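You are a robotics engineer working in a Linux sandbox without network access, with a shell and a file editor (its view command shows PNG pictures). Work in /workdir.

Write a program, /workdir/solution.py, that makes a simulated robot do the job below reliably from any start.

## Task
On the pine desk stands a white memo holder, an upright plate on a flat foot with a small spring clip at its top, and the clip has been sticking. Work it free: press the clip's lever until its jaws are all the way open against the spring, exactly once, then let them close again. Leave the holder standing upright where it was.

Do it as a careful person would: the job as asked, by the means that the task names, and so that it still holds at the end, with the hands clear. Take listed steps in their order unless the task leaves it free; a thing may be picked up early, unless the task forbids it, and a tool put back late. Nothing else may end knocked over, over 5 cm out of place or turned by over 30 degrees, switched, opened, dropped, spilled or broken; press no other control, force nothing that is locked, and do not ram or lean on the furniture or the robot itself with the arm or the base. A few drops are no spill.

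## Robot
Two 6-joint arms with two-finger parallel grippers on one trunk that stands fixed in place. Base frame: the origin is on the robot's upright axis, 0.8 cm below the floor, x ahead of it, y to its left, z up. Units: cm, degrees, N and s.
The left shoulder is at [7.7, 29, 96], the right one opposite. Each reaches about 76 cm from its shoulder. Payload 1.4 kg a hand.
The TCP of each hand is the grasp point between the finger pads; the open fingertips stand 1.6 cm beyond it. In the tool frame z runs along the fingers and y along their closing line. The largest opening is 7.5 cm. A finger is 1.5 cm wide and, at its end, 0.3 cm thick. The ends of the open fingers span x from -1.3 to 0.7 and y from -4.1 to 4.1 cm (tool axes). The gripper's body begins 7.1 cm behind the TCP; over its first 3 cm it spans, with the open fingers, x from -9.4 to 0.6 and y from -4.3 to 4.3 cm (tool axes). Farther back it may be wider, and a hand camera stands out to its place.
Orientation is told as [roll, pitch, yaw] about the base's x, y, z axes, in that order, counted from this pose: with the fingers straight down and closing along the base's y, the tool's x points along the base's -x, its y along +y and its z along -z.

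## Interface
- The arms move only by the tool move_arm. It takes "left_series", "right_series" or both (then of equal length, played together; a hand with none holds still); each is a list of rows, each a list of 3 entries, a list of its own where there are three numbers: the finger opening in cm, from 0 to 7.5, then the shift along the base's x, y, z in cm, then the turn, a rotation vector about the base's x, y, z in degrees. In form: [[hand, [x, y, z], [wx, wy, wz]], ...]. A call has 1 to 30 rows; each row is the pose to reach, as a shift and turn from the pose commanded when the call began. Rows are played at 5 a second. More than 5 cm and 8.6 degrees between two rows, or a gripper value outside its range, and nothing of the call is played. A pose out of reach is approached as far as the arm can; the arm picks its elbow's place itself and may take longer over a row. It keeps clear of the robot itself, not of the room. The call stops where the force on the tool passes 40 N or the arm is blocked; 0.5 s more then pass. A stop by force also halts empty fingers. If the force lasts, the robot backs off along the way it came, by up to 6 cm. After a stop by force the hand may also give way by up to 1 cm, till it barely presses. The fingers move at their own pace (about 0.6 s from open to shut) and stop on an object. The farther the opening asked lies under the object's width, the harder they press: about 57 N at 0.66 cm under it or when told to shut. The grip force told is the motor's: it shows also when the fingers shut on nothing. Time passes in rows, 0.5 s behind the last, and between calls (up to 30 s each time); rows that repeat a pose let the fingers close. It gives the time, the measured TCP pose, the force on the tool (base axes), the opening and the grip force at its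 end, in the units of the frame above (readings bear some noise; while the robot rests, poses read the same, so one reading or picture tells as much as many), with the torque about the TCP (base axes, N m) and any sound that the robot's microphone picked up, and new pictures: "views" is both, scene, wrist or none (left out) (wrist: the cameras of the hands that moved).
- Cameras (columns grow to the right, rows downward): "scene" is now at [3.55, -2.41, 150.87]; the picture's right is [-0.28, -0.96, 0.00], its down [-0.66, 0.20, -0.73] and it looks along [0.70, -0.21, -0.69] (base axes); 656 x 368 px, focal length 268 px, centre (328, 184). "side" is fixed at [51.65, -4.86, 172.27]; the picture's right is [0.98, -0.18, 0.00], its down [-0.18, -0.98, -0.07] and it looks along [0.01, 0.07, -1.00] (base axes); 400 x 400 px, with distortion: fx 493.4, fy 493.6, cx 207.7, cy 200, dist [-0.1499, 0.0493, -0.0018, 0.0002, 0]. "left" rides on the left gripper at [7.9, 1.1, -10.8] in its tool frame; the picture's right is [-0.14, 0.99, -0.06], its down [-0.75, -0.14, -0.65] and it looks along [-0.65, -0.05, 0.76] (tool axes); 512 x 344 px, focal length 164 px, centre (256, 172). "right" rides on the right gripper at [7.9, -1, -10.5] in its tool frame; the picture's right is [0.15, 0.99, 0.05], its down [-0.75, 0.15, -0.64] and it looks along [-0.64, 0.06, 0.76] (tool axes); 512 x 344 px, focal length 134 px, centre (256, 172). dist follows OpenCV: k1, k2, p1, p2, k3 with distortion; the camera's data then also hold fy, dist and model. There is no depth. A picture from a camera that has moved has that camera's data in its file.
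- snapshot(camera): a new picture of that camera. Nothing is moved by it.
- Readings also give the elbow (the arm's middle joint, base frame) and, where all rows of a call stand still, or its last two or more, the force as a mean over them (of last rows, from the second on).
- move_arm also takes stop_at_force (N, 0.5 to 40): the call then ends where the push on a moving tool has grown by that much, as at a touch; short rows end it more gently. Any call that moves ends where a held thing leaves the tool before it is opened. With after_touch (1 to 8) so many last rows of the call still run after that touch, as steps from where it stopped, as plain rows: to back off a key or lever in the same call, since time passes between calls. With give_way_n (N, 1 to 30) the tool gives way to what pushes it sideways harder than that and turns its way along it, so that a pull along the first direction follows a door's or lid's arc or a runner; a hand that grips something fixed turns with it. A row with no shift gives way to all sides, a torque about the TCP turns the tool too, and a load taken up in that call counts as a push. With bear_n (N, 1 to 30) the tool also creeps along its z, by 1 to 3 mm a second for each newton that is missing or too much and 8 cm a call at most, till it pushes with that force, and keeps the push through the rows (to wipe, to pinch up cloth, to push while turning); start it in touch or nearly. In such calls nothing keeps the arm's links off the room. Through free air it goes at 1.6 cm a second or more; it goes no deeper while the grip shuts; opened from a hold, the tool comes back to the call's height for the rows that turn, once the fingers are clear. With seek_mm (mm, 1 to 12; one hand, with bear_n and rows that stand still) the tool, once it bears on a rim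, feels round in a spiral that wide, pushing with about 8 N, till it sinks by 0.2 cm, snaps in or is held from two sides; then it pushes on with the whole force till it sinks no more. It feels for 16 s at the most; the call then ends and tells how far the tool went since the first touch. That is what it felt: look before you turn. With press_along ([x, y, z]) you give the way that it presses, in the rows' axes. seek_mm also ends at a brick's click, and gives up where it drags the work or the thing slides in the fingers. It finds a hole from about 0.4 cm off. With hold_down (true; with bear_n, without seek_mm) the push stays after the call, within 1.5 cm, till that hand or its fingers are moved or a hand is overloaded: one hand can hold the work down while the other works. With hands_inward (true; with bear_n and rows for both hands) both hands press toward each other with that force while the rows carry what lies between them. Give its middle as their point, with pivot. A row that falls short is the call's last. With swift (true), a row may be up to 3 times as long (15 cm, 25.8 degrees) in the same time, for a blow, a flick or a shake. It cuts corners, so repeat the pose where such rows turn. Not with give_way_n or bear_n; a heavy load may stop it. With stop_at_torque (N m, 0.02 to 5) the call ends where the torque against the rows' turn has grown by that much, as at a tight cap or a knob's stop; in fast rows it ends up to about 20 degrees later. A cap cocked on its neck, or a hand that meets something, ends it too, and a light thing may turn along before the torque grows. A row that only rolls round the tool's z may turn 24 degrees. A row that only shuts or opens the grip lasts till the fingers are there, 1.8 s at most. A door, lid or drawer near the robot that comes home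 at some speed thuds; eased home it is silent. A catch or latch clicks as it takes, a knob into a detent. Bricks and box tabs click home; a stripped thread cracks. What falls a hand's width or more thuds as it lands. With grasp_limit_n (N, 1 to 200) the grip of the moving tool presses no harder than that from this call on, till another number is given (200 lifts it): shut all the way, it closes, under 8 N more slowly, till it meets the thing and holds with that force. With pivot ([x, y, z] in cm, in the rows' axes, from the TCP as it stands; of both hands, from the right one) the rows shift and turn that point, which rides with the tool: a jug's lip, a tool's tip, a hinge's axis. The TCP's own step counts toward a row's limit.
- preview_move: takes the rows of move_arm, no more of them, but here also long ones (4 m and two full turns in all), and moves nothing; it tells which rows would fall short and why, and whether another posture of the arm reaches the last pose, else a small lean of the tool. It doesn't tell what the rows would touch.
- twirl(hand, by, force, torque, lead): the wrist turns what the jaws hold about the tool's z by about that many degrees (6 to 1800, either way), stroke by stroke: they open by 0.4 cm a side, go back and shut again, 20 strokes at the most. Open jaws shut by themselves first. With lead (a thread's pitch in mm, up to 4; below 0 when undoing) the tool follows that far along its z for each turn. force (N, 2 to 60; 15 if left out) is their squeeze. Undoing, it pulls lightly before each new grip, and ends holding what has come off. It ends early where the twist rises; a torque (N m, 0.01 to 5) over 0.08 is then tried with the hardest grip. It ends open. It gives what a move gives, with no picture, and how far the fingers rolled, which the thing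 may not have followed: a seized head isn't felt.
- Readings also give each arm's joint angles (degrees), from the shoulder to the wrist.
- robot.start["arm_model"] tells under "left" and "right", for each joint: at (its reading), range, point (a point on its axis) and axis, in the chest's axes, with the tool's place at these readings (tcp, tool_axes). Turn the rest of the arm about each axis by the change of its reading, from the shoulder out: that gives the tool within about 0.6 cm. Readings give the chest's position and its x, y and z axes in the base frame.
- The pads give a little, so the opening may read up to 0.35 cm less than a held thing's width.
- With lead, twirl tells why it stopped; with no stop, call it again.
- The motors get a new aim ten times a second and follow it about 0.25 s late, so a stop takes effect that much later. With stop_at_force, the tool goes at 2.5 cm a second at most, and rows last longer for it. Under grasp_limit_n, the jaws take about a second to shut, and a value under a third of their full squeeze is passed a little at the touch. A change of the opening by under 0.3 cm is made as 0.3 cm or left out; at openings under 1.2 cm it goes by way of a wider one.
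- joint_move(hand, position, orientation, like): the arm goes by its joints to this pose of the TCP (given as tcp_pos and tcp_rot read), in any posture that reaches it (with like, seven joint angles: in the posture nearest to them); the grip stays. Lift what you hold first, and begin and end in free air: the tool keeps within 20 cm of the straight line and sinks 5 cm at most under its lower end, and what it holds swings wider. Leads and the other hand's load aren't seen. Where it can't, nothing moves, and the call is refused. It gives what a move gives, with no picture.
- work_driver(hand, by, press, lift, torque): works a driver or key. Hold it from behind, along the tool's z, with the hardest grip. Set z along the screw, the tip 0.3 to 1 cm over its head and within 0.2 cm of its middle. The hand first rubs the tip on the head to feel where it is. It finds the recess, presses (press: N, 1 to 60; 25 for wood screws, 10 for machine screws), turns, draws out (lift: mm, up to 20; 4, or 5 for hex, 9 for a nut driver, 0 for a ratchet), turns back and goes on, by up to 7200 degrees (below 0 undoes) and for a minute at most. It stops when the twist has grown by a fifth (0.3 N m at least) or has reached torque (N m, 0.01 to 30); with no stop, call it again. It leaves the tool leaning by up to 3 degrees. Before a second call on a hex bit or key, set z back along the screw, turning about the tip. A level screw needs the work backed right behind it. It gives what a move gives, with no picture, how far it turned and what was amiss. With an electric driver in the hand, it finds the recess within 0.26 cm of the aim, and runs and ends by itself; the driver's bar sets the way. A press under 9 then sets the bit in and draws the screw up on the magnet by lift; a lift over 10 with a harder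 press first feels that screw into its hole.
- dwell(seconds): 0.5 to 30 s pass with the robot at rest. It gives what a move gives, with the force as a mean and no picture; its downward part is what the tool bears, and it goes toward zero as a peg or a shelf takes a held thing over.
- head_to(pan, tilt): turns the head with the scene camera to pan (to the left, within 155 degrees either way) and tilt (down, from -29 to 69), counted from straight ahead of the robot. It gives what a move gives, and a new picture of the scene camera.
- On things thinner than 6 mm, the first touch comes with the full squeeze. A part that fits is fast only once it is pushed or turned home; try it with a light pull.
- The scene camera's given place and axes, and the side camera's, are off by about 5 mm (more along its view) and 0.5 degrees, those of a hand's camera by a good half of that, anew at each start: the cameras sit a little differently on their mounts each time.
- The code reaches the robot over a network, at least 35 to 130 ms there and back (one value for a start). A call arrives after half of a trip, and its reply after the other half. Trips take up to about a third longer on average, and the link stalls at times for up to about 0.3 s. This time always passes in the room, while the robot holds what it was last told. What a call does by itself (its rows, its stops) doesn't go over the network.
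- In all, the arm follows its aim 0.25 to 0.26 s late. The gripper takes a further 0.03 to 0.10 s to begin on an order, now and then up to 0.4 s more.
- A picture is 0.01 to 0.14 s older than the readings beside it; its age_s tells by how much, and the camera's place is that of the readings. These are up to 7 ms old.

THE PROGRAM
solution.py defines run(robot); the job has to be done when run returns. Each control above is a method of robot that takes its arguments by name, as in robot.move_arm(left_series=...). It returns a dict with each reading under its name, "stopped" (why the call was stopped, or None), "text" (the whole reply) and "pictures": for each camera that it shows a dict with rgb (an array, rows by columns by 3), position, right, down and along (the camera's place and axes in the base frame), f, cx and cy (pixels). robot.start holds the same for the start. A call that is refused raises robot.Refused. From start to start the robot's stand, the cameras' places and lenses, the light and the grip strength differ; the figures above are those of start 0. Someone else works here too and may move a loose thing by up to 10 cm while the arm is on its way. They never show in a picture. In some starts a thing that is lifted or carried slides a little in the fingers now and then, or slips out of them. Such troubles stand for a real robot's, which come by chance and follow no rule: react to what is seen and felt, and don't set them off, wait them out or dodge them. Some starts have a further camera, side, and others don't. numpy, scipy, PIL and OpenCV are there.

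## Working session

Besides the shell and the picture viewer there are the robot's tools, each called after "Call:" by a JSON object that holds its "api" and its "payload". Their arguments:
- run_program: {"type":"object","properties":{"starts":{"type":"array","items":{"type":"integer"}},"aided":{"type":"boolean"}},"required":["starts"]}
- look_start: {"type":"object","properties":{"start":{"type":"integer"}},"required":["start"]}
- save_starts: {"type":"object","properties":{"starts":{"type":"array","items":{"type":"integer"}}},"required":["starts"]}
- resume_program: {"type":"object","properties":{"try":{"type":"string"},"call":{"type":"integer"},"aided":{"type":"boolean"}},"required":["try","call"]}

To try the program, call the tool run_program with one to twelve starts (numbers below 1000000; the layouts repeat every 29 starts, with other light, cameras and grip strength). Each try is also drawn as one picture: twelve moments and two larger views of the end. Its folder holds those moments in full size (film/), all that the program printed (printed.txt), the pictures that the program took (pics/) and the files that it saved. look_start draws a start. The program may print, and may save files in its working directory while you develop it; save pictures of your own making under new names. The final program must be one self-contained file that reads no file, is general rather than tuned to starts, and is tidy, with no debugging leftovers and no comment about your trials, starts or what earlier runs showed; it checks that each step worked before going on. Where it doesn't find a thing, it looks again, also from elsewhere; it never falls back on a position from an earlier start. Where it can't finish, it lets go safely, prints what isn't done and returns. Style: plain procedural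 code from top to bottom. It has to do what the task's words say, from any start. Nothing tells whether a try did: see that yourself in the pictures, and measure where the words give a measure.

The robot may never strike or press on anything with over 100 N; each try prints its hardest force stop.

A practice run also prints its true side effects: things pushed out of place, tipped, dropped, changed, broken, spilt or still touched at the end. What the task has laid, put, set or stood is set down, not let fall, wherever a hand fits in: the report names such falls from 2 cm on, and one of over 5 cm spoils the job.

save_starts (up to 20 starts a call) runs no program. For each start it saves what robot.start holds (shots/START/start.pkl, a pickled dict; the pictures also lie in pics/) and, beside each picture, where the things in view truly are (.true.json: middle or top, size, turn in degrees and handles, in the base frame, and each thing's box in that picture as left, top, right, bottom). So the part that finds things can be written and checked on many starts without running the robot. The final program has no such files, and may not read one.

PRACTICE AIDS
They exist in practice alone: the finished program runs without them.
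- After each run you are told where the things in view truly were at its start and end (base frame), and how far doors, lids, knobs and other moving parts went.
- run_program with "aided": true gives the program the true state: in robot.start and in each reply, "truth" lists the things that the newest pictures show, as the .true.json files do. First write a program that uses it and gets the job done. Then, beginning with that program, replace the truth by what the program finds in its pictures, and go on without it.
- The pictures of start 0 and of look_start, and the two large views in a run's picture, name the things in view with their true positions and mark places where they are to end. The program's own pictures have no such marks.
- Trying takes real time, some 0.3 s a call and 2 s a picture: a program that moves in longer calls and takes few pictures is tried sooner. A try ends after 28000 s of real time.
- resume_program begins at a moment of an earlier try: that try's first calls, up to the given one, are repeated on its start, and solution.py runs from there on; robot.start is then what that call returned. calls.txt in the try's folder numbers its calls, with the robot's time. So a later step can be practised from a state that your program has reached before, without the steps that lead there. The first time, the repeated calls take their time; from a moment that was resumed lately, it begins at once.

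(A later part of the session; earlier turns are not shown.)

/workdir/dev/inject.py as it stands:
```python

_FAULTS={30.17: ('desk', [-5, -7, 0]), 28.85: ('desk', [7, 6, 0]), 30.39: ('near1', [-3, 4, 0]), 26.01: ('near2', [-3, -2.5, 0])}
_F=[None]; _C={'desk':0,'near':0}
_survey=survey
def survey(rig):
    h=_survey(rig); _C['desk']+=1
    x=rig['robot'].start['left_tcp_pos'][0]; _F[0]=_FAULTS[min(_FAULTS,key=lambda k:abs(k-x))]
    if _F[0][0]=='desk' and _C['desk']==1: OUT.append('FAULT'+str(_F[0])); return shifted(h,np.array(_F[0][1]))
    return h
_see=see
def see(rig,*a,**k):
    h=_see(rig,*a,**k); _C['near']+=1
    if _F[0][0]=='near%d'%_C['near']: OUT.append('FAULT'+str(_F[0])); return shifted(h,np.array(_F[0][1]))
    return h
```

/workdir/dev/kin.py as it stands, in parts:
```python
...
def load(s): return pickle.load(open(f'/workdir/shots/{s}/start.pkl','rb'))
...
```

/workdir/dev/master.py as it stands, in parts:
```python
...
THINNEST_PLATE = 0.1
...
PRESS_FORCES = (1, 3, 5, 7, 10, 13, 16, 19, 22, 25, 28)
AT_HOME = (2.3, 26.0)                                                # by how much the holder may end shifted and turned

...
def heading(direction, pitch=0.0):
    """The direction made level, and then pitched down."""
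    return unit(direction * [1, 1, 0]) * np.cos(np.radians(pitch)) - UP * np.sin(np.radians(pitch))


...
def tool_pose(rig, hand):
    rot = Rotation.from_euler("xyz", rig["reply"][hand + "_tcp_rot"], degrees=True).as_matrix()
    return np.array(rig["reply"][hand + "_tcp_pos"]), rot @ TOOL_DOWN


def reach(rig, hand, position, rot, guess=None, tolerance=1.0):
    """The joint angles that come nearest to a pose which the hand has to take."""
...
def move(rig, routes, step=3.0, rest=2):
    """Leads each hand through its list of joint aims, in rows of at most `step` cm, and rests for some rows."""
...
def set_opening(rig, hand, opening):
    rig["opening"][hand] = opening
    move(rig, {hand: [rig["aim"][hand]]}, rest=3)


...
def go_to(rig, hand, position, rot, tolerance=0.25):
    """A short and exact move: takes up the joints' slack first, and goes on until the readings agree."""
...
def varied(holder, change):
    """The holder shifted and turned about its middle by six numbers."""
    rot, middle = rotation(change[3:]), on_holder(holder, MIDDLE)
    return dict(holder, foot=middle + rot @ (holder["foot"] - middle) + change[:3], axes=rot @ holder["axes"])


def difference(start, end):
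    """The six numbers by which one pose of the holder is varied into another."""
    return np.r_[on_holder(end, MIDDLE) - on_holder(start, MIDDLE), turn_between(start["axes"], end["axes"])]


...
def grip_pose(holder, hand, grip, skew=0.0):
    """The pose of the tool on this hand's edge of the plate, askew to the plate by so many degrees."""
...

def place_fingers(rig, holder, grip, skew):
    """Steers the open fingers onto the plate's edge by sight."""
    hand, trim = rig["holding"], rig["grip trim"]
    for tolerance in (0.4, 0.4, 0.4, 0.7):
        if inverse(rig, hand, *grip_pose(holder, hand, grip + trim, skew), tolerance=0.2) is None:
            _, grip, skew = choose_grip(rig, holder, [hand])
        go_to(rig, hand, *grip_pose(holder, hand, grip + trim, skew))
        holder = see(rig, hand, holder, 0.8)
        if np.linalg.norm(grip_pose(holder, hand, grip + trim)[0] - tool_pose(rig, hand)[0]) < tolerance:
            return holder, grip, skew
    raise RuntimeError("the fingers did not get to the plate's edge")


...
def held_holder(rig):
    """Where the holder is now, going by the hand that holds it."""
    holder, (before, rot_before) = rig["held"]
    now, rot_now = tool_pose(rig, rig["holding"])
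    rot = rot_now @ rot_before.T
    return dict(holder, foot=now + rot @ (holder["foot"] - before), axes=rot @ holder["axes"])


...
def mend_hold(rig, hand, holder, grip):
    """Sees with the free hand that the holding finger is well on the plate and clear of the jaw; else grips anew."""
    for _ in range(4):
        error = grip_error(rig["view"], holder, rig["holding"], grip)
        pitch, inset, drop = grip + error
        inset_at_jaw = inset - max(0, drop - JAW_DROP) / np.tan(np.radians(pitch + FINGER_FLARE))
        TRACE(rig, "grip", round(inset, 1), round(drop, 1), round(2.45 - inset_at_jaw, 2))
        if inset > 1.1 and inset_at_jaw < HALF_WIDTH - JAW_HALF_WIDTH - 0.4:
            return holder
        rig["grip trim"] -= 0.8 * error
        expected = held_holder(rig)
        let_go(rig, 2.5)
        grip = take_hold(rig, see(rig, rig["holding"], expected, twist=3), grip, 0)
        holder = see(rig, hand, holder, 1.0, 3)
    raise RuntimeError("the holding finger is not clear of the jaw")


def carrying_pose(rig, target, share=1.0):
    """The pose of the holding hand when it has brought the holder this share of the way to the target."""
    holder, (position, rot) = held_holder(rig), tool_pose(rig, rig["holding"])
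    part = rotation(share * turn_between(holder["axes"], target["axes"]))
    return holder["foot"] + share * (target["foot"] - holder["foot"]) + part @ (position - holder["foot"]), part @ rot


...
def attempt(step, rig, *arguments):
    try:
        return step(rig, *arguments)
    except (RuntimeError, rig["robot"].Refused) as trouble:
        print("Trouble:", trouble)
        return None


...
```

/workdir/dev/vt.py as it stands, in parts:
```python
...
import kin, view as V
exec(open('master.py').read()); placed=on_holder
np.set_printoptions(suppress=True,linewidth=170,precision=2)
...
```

```bash
cd /workdir/dev && python - <<'E'
s=open('master.py').read()
def rep(a,b):
    global s
    assert s.count(a)==1,a
    s=s.replace(a,b)
rep('''        rig["grip trim"] -= 0.8 * error
        expected = held_holder(rig)
''','''        expected = held_holder(rig)
        has_slid = grip_miss(rig, expected, grip) > 0.9
        if not has_slid:
            rig["grip trim"] -= 0.8 * error
''')
rep('''        if np.linalg.norm(grip_pose(holder, hand, grip + trim)[0] - tool_pose(rig, hand)[0]) < tolerance:
''','''        if grip_miss(rig, holder, grip) < tolerance:
''')
rep('''def place_fingers(rig, holder, grip, skew):''','''def grip_miss(rig, holder, grip):
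    """How far the holding hand is from its grip on the holder."""
    hand = rig["holding"]
    return np.linalg.norm(grip_pose(holder, hand, grip + rig["grip trim"])[0] - tool_pose(rig, hand)[0])


def place_fingers(rig, holder, grip, skew):''')
open('master.py','w').write(s)
E
grep -v 'TRACE(' master.py > ../solution.py; grep -c TRACE ../solution.py; awk 'length>120' ../solution.py; python mock.py 5 17 | cut -c1-200; sed -n '/^# -* holding/,$p' ../solution.py
```

```text
0
Not done: the jaws were not seen shut again
ok 5 82 calls 517 rows
Not done: the jaws were not seen all the way open
ok 17 73 calls 363 rows
# ------------------------------------------------------------------------------------------------------------- holding

def approach(rig, holder):
    """Chooses the hand that will hold the plate, and brings it up to the plate's edge, looking as it goes."""
    rig["grip trim"] = np.zeros(3)
    hand = rig["holding"] = choose_grip(rig, holder, [rig["holding"]] if rig["home"] else SIDE)[0]
    study_fingers(rig, hand)
    move(rig, {hand: [look_pose(rig, holder, hand)]})
    study_fingers(rig, hand)
    holder = see(rig, hand, holder, 2.2, 5)
    _, grip, skew = choose_grip(rig, holder, [hand])
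    route = [standoff(rig, holder, hand, grip, skew, back, up) for back, up in ((8, 7), (6, 2))]
    rig["at plate"] = True
    move(rig, {hand: route})
    return see(rig, hand, holder, 1.2, 3)


def grip_miss(rig, holder, grip):
    """How far the holding hand is from its grip on the holder."""
    hand = rig["holding"]
    return np.linalg.norm(grip_pose(holder, hand, grip + rig["grip trim"])[0] - tool_pose(rig, hand)[0])


def place_fingers(rig, holder, grip, skew):
    """Steers the open fingers onto the plate's edge by sight."""
    hand, trim = rig["holding"], rig["grip trim"]
    for tolerance in (0.4, 0.4, 0.4, 0.7):
        if inverse(rig, hand, *grip_pose(holder, hand, grip + trim, skew), tolerance=0.2) is None:
            _, grip, skew = choose_grip(rig, holder, [hand])
        go_to(rig, hand, *grip_pose(holder, hand, grip + trim, skew))
        holder = see(rig, hand, holder, 0.8)
        if grip_miss(rig, holder, grip) < tolerance:
            return holder, grip, skew
    raise RuntimeError("the fingers did not get to the plate's edge")


def let_go(rig, width):
    """Opens the holding fingers little by little."""
    rig["held"] = None
    for opening in (1.5, 2.5, 4.0, 7.5):
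        if rig["opening"][rig["holding"]] < opening <= width:
            set_opening(rig, rig["holding"], opening)


def held_holder(rig):
    """Where the holder is now, going by the hand that holds it."""
    holder, (before, rot_before) = rig["held"]
    now, rot_now = tool_pose(rig, rig["holding"])
    rot = rot_now @ rot_before.T
    return dict(holder, foot=now + rot @ (holder["foot"] - before), axes=rot @ holder["axes"])


def check_hold(rig):
    """Feels that the plate is between the fingers, and sees how it sits there."""
    hand = rig["holding"]
    if rig["reply"][hand + "_grip_width"] < THINNEST_PLATE:
        rig["held"] = None
        raise RuntimeError("the plate has slipped out of the fingers")
    rig["held"] = see(rig, hand, held_holder(rig), twist=3), tool_pose(rig, hand)


def take_hold(rig, holder, grip, skew):
    """Grips the plate beside the clip; tries less deep if the fingers shut on the clip, and deeper if on nothing."""
    hand = rig["holding"]
    opening = rig["opening"][hand]
    for _ in range(3):
        holder, grip, skew = place_fingers(rig, holder, grip, skew)
        rig["lag"] = rig["aim"][hand] - measured(rig, hand)
        for closing in (2.0, 0.0, 0.0):
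            set_opening(rig, hand, closing)
        width = rig["reply"][hand + "_grip_width"]
        if width > THINNEST_PLATE:
            rig["home"] = rig["home"] or holder
            holder, skew = turned(holder, skew, grip_pose(holder, hand, grip)[0]), 0
        if THINNEST_PLATE < width < THICKEST_PLATE:
            rig["held"] = holder, tool_pose(rig, hand)
            check_hold(rig)
            return grip
        rig["grip trim"][1] += -0.8 if width > THINNEST_PLATE else 1.0
        let_go(rig, opening)
        holder = see(rig, hand, holder, twist=5)
    raise RuntimeError("the fingers did not shut on the plate")


def mend_hold(rig, hand, holder, grip):
    """Sees with the free hand that the holding finger is well on the plate and clear of the jaw; else grips anew."""
    for _ in range(4):
        error = grip_error(rig["view"], holder, rig["holding"], grip)
        pitch, inset, drop = grip + error
        inset_at_jaw = inset - max(0, drop - JAW_DROP) / np.tan(np.radians(pitch + FINGER_FLARE))
        if inset > 1.1 and inset_at_jaw < HALF_WIDTH - JAW_HALF_WIDTH - 0.4:
            return holder
        expected = held_holder(rig)
        has_slid = grip_miss(rig, expected, grip) > 0.9
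        if not has_slid:
            rig["grip trim"] -= 0.8 * error
        let_go(rig, 2.5)
        grip = take_hold(rig, see(rig, rig["holding"], expected, twist=3), grip, 0)
        holder = see(rig, hand, holder, 1.0, 3)
    raise RuntimeError("the holding finger is not clear of the jaw")


def carrying_pose(rig, target, share=1.0):
    """The pose of the holding hand when it has brought the holder this share of the way to the target."""
    holder, (position, rot) = held_holder(rig), tool_pose(rig, rig["holding"])
    part = rotation(share * turn_between(holder["axes"], target["axes"]))
    return holder["foot"] + share * (target["foot"] - holder["foot"]) + part @ (position - holder["foot"]), part @ rot


def slide(rig, target, lead):
    """Slides the held holder over the desk, bearing lightly on it; gives by how much the joints fell short."""
    hand, route = rig["holding"], []
    angles, twist = measured(rig, hand), np.linalg.norm(difference(held_holder(rig), target)[3:])
    for share in np.linspace(0, 1, 2 + int(twist / 5))[1:]:
        position, rot = carrying_pose(rig, target, share)
        angles = reach(rig, hand, position, rot, angles)
        route.append(angles + lead + yield_under(rig, hand, angles, position, -BEARING_FORCE * UP))
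    move(rig, {hand: route}, step=1.5)
    check_hold(rig)
    return angles - measured(rig, hand)


def set_back(rig):
    """Slides the holder back to where it stood, turned as little from it as the arm's reach allows."""
    hand, lead = rig["holding"], rig["lag"]
    check_hold(rig)
    for skew in range(0, 61, 2):
        target = shifted(turned(rig["home"], SIDE[hand] * skew), [-max(0, skew - 16) / 6, 0, 0])
        if inverse(rig, hand, *carrying_pose(rig, target), measured(rig, hand), tolerance=0.2) is not None:
            break
    for _ in range(3):
        if within(held_holder(rig), target, 0.6, 4):
            break
        lead = lead + 0.7 * slide(rig, target, lead)


def draw_off(rig):
    """Draws the open hand off the plate."""
    hand, rig["at plate"] = rig["holding"], False
    (position, rot), route = tool_pose(rig, hand), []
    for back, up in ((4, 2), (8, 7)):
        place = position - back * heading(rot[:, 2]) + up * UP
        for extra in range(0, 31, 3):
            angles = inverse(rig, hand, place, turn(UP, SIDE[hand] * extra) @ rot, measured(rig, hand), tolerance=0.5)
            if angles is not None:
                route.append(angles)
                break
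    move(rig, {hand: route + [READY]}, step=2.5)


# ------------------------------------------------------------------------------------------------------------ pressing

def bring_finger(rig, hand, slant):
    """Brings the shut fingers of the free hand in front of the lever."""
    held = held_holder(rig)
    holder = standing(on_holder(held, MIDDLE), yaw_of(held), held["scale"])
    high, level = (reach(rig, hand, *pose, tolerance=3.0) for pose in way_to_lever(holder, hand, slant))
    study_fingers(rig, hand)
    rig["way back"] = [{hand: READY}, {hand: high}]
    move(rig, {hand: [high]})
    study_fingers(rig, hand)
    set_opening(rig, hand, 0.0)
    move(rig, {hand: [level]})
    rig["way back"].append({hand: level})
    holder = see(rig, hand, holder, 2.2, 5)
    slant = fit_slant(rig, hand, holder, slant)
    go_to(rig, hand, *press_pose(holder, hand, slant, -3.0), tolerance=0.6)
    return see(rig, hand, holder), slant


def tip_on_lever(rig, hand, holder):
    """How far the fingertip is beside and above the point to be pressed, and how far it has turned the lever."""
    position, rot = tool_pose(rig, hand)
    aside, deeper, above = from_holder(holder, position + rot @ PRESSING_CORNER) - PRESS_POINT
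    arm = (PRESS_POINT - PIVOT)[2]
    return aside, above, LEAN + np.degrees(np.arctan2(deeper - arm * np.tan(np.radians(LEAN)), arm + above))


def press(rig, hand, holder, slant, trim):
    """Pushes the lever harder and harder while the other hand pushes back, until the lever yields no more.

    Ends early if the fingertip is off its point, and then gives the way by which it is off.
    """
    holding = rig["holding"]
    rest, anchor, held = rig["aim"][holding], measured(rig, holding), held_holder(rig)
    touching = reach(rig, hand, *press_pose(shifted(holder, trim), hand, slant, 0.0))
    through = reach(rig, hand, *press_pose(shifted(holder, trim), hand, slant, 1.0))
    lead = slack(rig, hand, through - measured(rig, hand))
    move(rig, {hand: [measured(rig, hand) + lead]}, rest=0)
    push, resist, opened = press_line(holder), -heading(held["axes"][:, 1]), []
    for force in PRESS_FORCES:
        angles = touching + min(force / 10, 1) * (through - touching)
        aims = {holding: rest + yield_under(rig, holding, anchor, on_holder(held, PRESS_POINT), force * resist),
                hand: angles + lead + yield_under(rig, hand, angles, on_holder(holder, PRESS_POINT), force * push)}
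        if force > 10:
            rig["pressed"] = True
            if not hands_fit(rig, aims):
                break
        move(rig, {name: [aim] for name, aim in aims.items()}, step=0.35, rest=3)
        holder = see(rig, hand, holder)
        aside, above, angle = tip_on_lever(rig, hand, holder)
        opened.append(angle)
        travel = angle - opened[0]
        badly_placed = force < 5 and (abs(above) > 0.38 or abs(aside) > 0.9)
        slipped_off = not -1.3 < above < 0.9 or abs(aside) > 2.4 or travel > 48
        if badly_placed or slipped_off:
            return holder["axes"] @ [aside, 0, above]
        rig["pressed"] |= travel > 18
        rig["wide open"] |= len(opened) > 2 and travel > 15 and angle - opened[-3] < 3
        if rig["wide open"] and force >= 19:
            break
    return np.zeros(3)


def step_back(rig):
    """Takes the pressing hand one step back the way it came; off the lever, both hands ease slowly together."""
    aims = rig["way back"].pop()
    move(rig, {hand: [aim] for hand, aim in aims.items()}, step=0.4 if len(aims) == 2 else 3.0)


def work_lever(rig, hand, holder, slant):
    """Presses the lever once and lets it go; a touch that lands badly is taken back before the jaws have opened."""
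    trim = np.zeros(3)
    for _ in range(6):
        go_to(rig, hand, *press_pose(holder, hand, slant, -1.4))
        holder = see(rig, hand, holder)
        rig["way back"].append(dict(rig["aim"]))
        go_to(rig, hand, *press_pose(holder, hand, slant, -0.6))
        trim = trim - 0.5 * press(rig, hand, see(rig, hand, holder), slant, trim)
        step_back(rig)
        holder = see(rig, hand, holder, 1.0, 3)
        if rig["pressed"]:
            rig["shut again"] = jaw_angle(rig["view"], holder) < 9
            return
    raise RuntimeError("the fingertip did not stay on the lever")


# ------------------------------------------------------------------------------------------------------------- the job

def make_rig(robot):
    rig = {
        "robot": robot,
        "reply": robot.start,
        "model": robot.start["arm_model"],
        "chest": np.array(robot.start["chest position"]),
        "opening": {hand: 7.5 for hand in SIDE},
        "sag": {hand: np.zeros(6) for hand in SIDE},
        "finger shots": {hand: [] for hand in SIDE},
        "finger offset": {},
        "holding": None,    # the hand that is to hold the plate
        "at plate": False,  # that hand has to be drawn off the plate before it goes elsewhere
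        "held": None,       # the holder and the pose of that hand, as last seen in its grip
        "home": None,       # the holder as that hand saw it stand when it first gripped it
        "home afar": None,  # the same as the head's camera saw it
        "way back": [],     # the joint aims by which the pressing hand came
        "pressed": False,
        "wide open": False,
        "shut again": False,
    }
    rig["aim"] = {hand: measured(rig, hand) for hand in SIDE}
    return rig


def hold_and_press(rig, surveyed):
    """Takes hold of the plate and presses the lever; once that is done, takes hold only if the holder is astray."""
    holder = approach(rig, surveyed)
    if rig["home"] is None:
        rig["home afar"] = surveyed
    elif rig["pressed"] and within(holder, rig["home"], *AT_HOME):
        rig["home afar"] = surveyed
        return
    holding, grip, skew = choose_grip(rig, holder, [rig["holding"]])
    grip = take_hold(rig, holder, grip, skew)
    if not rig["pressed"]:
        place, slant = work_place(rig, grip)
        slide(rig, place, rig["lag"])
        holder, slant = bring_finger(rig, OTHER[holding], slant)
        holder = mend_hold(rig, OTHER[holding], holder, grip)
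        work_lever(rig, OTHER[holding], holder, slant)


def stands_at_home(rig, surveyed):
    return surveyed is not None and (rig["home"] is None or within(surveyed, rig["home afar"], *AT_HOME))


def attempt(step, rig, *arguments):
    try:
        return step(rig, *arguments)
    except (RuntimeError, rig["robot"].Refused) as trouble:
        print("Trouble:", trouble)
        return None


def run(robot):
    rig = make_rig(robot)
    holder = attempt(survey, rig)
    for share in LEAST_SHARES:
        if holder is None or rig["pressed"] and stands_at_home(rig, holder):
            break
        rig["least share"] = share
        attempt(hold_and_press, rig, holder)
        while rig["way back"]:
            attempt(step_back, rig)
        if rig["held"]:
            attempt(set_back, rig)
        if rig["at plate"]:
            attempt(let_go, rig, 7.5)
            attempt(draw_off, rig)
        holder = attempt(survey, rig)
    checks = {"the lever was not pressed": rig["pressed"],
              "the jaws were not seen all the way open": rig["wide open"],
              "the jaws were not seen shut again": rig["shut again"],
              "the holder was not seen standing where it stood": stands_at_home(rig, holder)}
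    missing = [text for text, passed in checks.items() if not passed]
    print("Not done: " + "; ".join(missing) if missing else "Done.")
```

```bash
cd /workdir/dev && python - <<'E'
import kin
s=open('master.py').read()
def rep(a,b):
    global s
    assert s.count(a)==1,a
    s=s.replace(a,b)
rep('''def check_hold(rig):''','''def shut_on_nothing(rig):
    return rig["reply"][rig["holding"] + "_grip_width"] < THINNEST_PLATE


def check_hold(rig):''')
rep('''    if rig["reply"][hand + "_grip_width"] < THINNEST_PLATE:
''','''    if shut_on_nothing(rig):
''')
rep('''            attempt(let_go, rig, 7.5)
''','''            attempt(let_go, rig, 0.0 if shut_on_nothing(rig) else 7.5)  # opening beside the plate could tip it
''')
rep('''"""Draws the open hand off the plate."""''','''"""Draws the empty hand off the plate."""''')
open('master.py','w').write(s)
M={kin.load(n)['left_tcp_pos'][0]:k for n,k in ((19,1),(1,2))}
open('inject.py','w').write(f'''
_FAULTS={M!r}
_C=[0]
_slide=slide
def slide(rig,target,lead):
    _C[0]+=1
    x=rig['robot'].start['left_tcp_pos'][0]
    if _C[0]!=_FAULTS[min(_FAULTS,key=lambda k:abs(k-x))]: return _slide(rig,target,lead)
    OUT.append('SLIPOUT'); h=held_holder(rig); hand=rig['holding']
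    _slide(rig,varied(h,0.4*difference(h,target)),lead)
    end=carrying_pose(rig,target); set_opening(rig,hand,1.5); p,r=tool_pose(rig,hand)
    go_to(rig,hand,p-3.2*heading(r[:,2]),r); set_opening(rig,hand,0.0)
    move(rig,{{hand:[reach(rig,hand,end[0]-3.2*heading(end[1][:,2]),end[1],tolerance=9)]}},step=1.5)
    check_hold(rig); return np.zeros(6)
''')
E
cat master.py devlog.py inject.py > ../solution.py; python mock.py 19 | cut -c1-200
```

```text
Not done: the jaws were not seen all the way open
[off [-0.  0.  0.]] [plan left 25.0 0 [ -2. -45.] 30] SLIPOUT [finger [-0.  0. -0.] 30] [grip 2.5 3.4 0.92] 1:-0.0/3.1/-0.0/x0.0 3:-0.0/11.1/-0.1 5:-0.0/19.1/-0.2 7:-0.0/27.5/-0.3 10:-0.0/39.9/-0.5 13
ok 19 88 calls 508 rows
```

Call:
{"api": "run_program", "payload": {"starts": [19,1], "aided": true}}

```text
start 19: the program ran to its end; ended at 185 s after 118 calls; force stops 0; side effects: none; picture: runs/029_start19/film.png
truly, at the start (base frame, cm): memo holder jaw middle [70.8, 6.1, 90.2], turned to -0.0 degrees (shut 0.0, open 25.0)
truly, at the end (base frame, cm): memo holder jaw middle [70.9, 5.7, 90.2], turned to -0.0 degrees (shut 0.0, open 25.0); mouse middle [53.9, -38.1, 77.6], turned -111.0 degrees; mouse left button middle [57.0, -38.1, 78.5], slid to -0.0 (shut 0.0, open 0.2); mouse pad middle [53.3, -37.5, 75.7], turned -136.0 degrees; mouse right button middle [56.2, -40.2, 78.5], slid to -0.0 (shut 0.0, open 0.2); blue phone stand back rest middle [63.7, -25.2, 80.2], turned to 27.0 degrees (shut 10.0, open 84.0); address book middle [43.8, -50.3, 76.0], turned -127.0 degrees; blue phone stand middle [63.8, -25.2, 76.1], turned -109.0 degrees; pine desk right first drawer middle [44.9, -34.4, 64.4], slid to 0.0 (shut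 0.0, open 40.0); answering machine page key middle [70.7, -32.8, 79.0], slid to -0.0 (shut 0.0, open 0.2); cordless phone end key middle [75.0, -35.9, 86.3], slid to -0.0 (shut 0.0, open 0.1); cordless phone three key middle [74.8, -36.1, 84.3], slid to -0.0 (shut 0.0, open 0.1); answering machine erase key middle [72.8, -31.2, 79.0], slid to -0.0 (shut 0.0, open 0.2); memo pad middle [53.6, -57.7, 78.2], turned -138.0 degrees; cordless phone six key middle [74.8, -36.1, 82.9], slid to -0.0 (shut 0.0, open 0.1); cordless phone call key middle [76.7, -34.6, 86.3], slid to -0.0 (shut 0.0, open 0.1)
truly, parts that move: memo holder jaw turns from 0 (shut) to 25 (open) degrees: -0 at the start, -0 to 25 on the way, -0 at the end; mouse left button slides from 0 (shut) to 2 (open) mm: -0 at the start, -0 to -0 on the way, -0 at the end; blue phone stand back rest turns from 10 (shut) to 84 (open) degrees: 27 at the start, 27 to 27 on the way, 27 at the end; pine desk right first drawer slides from 0 (shut) to 400 (open) mm: 0 at the start, 0 to 0 on the way, 0 at the end; answering machine page key slides from 0 (shut) to 2 (open) mm: -0 at the start, -0 to -0 on the way, -0 at the end; cordless phone end key slides from 0 (shut) to 1 (open) mm: -0 at the start, -0 to -0 on the way, -0 at the end; answering machine erase key slides from 0 (shut) to 2 (open) mm: -0 at the start, -0 to -0 on the way, -0 at the end; cordless phone call key slides from 0 (shut) to 1 (open) mm: -0 at the start, -0 to -0 on the way, -0 at the end
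Trouble: the plate has slipped out of the fingers
Done.
[off [ 0.4 -0.  -0. ]] [plan left 25.0 0 [  0. -45.] 30] SLIPOUT [off [ 0.3 -0.1  0.2]] [plan left 25.0 0 [  0. -45.] 30] [finger [-0.7 -0.1  0.6] 30] [grip 1.9 3.3 1.47] 1:-0.0/6.2/-0.4/x-0.2 1:-0.0/4.0/0.2/x-0.1 3:2.8/7.9/0.2 5:9.1/11.5/0.2 7:15.7/19.2/0.3 <thud> 10:23.8/26.7/0.3 13:25.0/27.8/0.2 16:25.0/28.7/0.2 19:25.0/28.7/0.2/x0.3 [shut -1] [ 0.1 -0.3 -1.2] min share 0.74

start 1: the program ran to its end; ended at 190 s after 122 calls; force stops 0; side effects: none; picture: runs/029_start1/film.png
truly, at the start (base frame, cm): memo holder jaw middle [69.0, 1.1, 89.5], turned to -0.0 degrees (shut 0.0, open 25.0); blue phone stand back rest middle [59.7, -26.7, 79.9], turned to 27.0 degrees (shut 10.0, open 84.0)
truly, at the end (base frame, cm): memo holder jaw middle [70.1, 1.2, 89.5], turned to -0.0 degrees (shut 0.0, open 25.0); blue phone stand back rest middle [59.7, -26.7, 79.9], turned to 27.0 degrees (shut 10.0, open 84.0); mouse middle [53.4, -40.9, 77.1], turned -109.0 degrees; mouse left button middle [56.5, -40.8, 78.1], slid to -0.0 (shut 0.0, open 0.2); mouse pad middle [52.7, -40.2, 75.2], turned -134.0 degrees; mouse right button middle [55.7, -42.9, 78.1], slid to -0.0 (shut 0.0, open 0.2); blue phone stand middle [59.8, -26.8, 75.7], turned -131.0 degrees; address book middle [39.4, -52.4, 75.6], turned -129.0 degrees; answering machine page key middle [66.8, -35.7, 78.5], slid to -0.0 (shut 0.0, open 0.2); cordless phone end key middle [71.0, -38.9, 85.8], slid to -0.0 (shut 0.0, open 0.1); pine desk right first drawer middle [41.0, -36.5, 63.9], slid to 0.0 (shut 0.0, open 40.0); answering machine erase key middle [68.9, -34.2, 78.5], slid to -0.0 (shut 0.0, open 0.2);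 cordless phone call key middle [72.8, -37.7, 85.8], slid to -0.0 (shut 0.0, open 0.1); answering machine play key middle [71.0, -32.7, 78.5], slid to -0.0 (shut 0.0, open 0.2); cordless phone middle [72.6, -39.2, 84.0], turned -144.0 degrees; keyboard number pad three key middle [71.3, -24.2, 77.0], slid to -0.0 (shut 0.0, open 0.3)
truly, parts that move: memo holder jaw turns from 0 (shut) to 25 (open) degrees: -0 at the start, -0 to 25 on the way, -0 at the end; blue phone stand back rest turns from 10 (shut) to 84 (open) degrees: 27 at the start, 27 to 27 on the way, 27 at the end; answering machine page key slides from 0 (shut) to 2 (open) mm: -0 at the start, -0 to -0 on the way, -0 at the end; cordless phone end key slides from 0 (shut) to 1 (open) mm: -0 at the start, -0 to -0 on the way, -0 at the end; pine desk right first drawer slides from 0 (shut) to 400 (open) mm: 0 at the start, 0 to 0 on the way, 0 at the end; answering machine erase key slides from 0 (shut) to 2 (open) mm: -0 at the start, -0 to -0 on the way, -0 at the end; cordless phone call key slides from 0 (shut) to 1 (open) mm: -0 at the start, -0 to -0 on the way, -0 at the end; answering machine play key slides from 0 (shut) to 2 (open) mm: -0 at the start, -0 to -0 on the way, -0 at the end
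Trouble: the plate has slipped out of the fingers
Not done: the jaws were not seen all the way open
[off [-0.6  0.4  0.1]] [plan left 25.0 0 [ -1. -65.] 30] [finger [-0.3  0.   0.4] 30] [grip 2.3 4.7 1.78] 1:-0.0/2.8/-0.2/x0.1 3:2.1/9.6/-0.2 5:6.1/16.9/-0.3 7:11.7/23.0/-0.3 10:20.2/31.3/-0.3 13:22.6/33.5/-0.3 <thud> 16:25.0/34.9/-0.4 19:25.0/37.2/-0.4/x-0.3 22:25.0/38.3/-0.4 25:25.0/40.8/-0.4 [guard 28] [shut 2] SLIPOUT [off [-0.2 -0.2  0.8]] [1.2 0.1 0.5] min share 0.7
```

```bash
cd /workdir/runs && cat 02[1-9]_*/printed.txt | grep -o '<[^>]*> [^ ]*' | sed 's/\/.*//' | sort | uniq -c | sort -k3 | awk '{printf "%s %s %s | ", $1,$2,$3}'; echo; cat 02[1-9]_*/printed.txt | grep -o ' 1[69]:[0-9.]*' | sort | uniq -c | tr '\n' ' '; cd ../dev; python - <<'E'
import pickle
L=pickle.load(open('/workdir/runs/029_start1/log.pkl','rb'))
for r in L:
    if r['tag']=='move' and 'thud' in r['last']['text']: print([l for l in r['last']['text'].split('\n') if 'thud' in l],{k:v for k,v in r['last'].items() if 'thud' in str(v) and k!='text'})
E
```

```text
1 <thud> 10:23.5 | 2 <thud> 10:23.8 | 1 <thud> 10:23.9 | 1 <thud> 10:24.0 | 2 <thud> 10:24.1 | 1 <thud> 10:24.2 | 1 <thud> 10:24.5 | 2 <thud> 10:24.6 | 2 <thud> 10:24.8 | 3 <thud> 10:24.9 | 12 <thud> 10:25.0 | 1 <thud> 13:24.4 | 1 <thud> 13:24.6 | 1 <thud> 13:24.7 | 8 <thud> 13:25.0 | 1 <thud> 16:25.0 | 1 <thud> 22:25.0 | 1 <thud> 25:25.0 | 
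     40  16:25.0       1  16:3.8       1  16:5.9       1  19:10.1      40  19:25.0       1  19:6.0 ['heard: thud'] {'heard': 'thud'}
```

```bash
cd /workdir/dev && python - <<'E'
s=open('master.py').read()
def rep(a,b):
    global s
    assert s.count(a)==1,a
    s=s.replace(a,b)
rep('''        rig["wide open"] |= len(opened) > 2 and travel > 15 and angle - opened[-3] < 3
        if rig["wide open"] and force >= 19:
            break
''','''        if rig["wide open"] and force >= FIRM_FORCE:
            break
        stalled = len(opened) > 2 and angle - opened[-3] < 3
        knocked_on_stop = "thud" in rig["reply"]["text"]
        rig["wide open"] |= travel > 15 and (stalled or knocked_on_stop)
''')
rep('''AT_HOME = (2.3''','''FIRM_FORCE = 19                                                      # reached even if the lever stops before
AT_HOME = (2.3''')
rep('''"the jaws were not seen all the way open"''','''"the jaws were not found to be all the way open"''')
open('master.py','w').write(s)
E
grep -v 'TRACE(' master.py > ../solution.py; grep -c TRACE ../solution.py; awk 'length>120' ../solution.py; python mock.py 5 17 | cut -c1-200
python - <<'E'
import ast,collections
src=open('/workdir/solution.py').read(); t=ast.parse(src)
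names=collections.Counter(n.id for n in ast.walk(t) if isinstance(n,ast.Name) and isinstance(n.ctx,ast.Load))
for n in t.body:
    if isinstance(n,ast.FunctionDef) and not names[n.name]: print('unused fn',n.name)
    if isinstance(n,ast.Assign) and not names[n.targets[0].id]: print('unused const',n.targets[0].id)
    if isinstance(n,ast.FunctionDef):
        st={x.id for x in ast.walk(n) if isinstance(x,ast.Name) and isinstance(x.ctx,ast.Store)}|{a.arg for a in n.args.args}
        ld={x.id for x in ast.walk(n) if isinstance(x,ast.Name) and isinstance(x.ctx,ast.Load)}
        if st-ld-{'_'}: print(n.name,st-ld-{'_'})
E
```

```text
0
Not done: the jaws were not seen shut again
ok 5 85 calls 549 rows
Not done: the jaws were not found to be all the way open
ok 17 73 calls 363 rows
unused fn run
```

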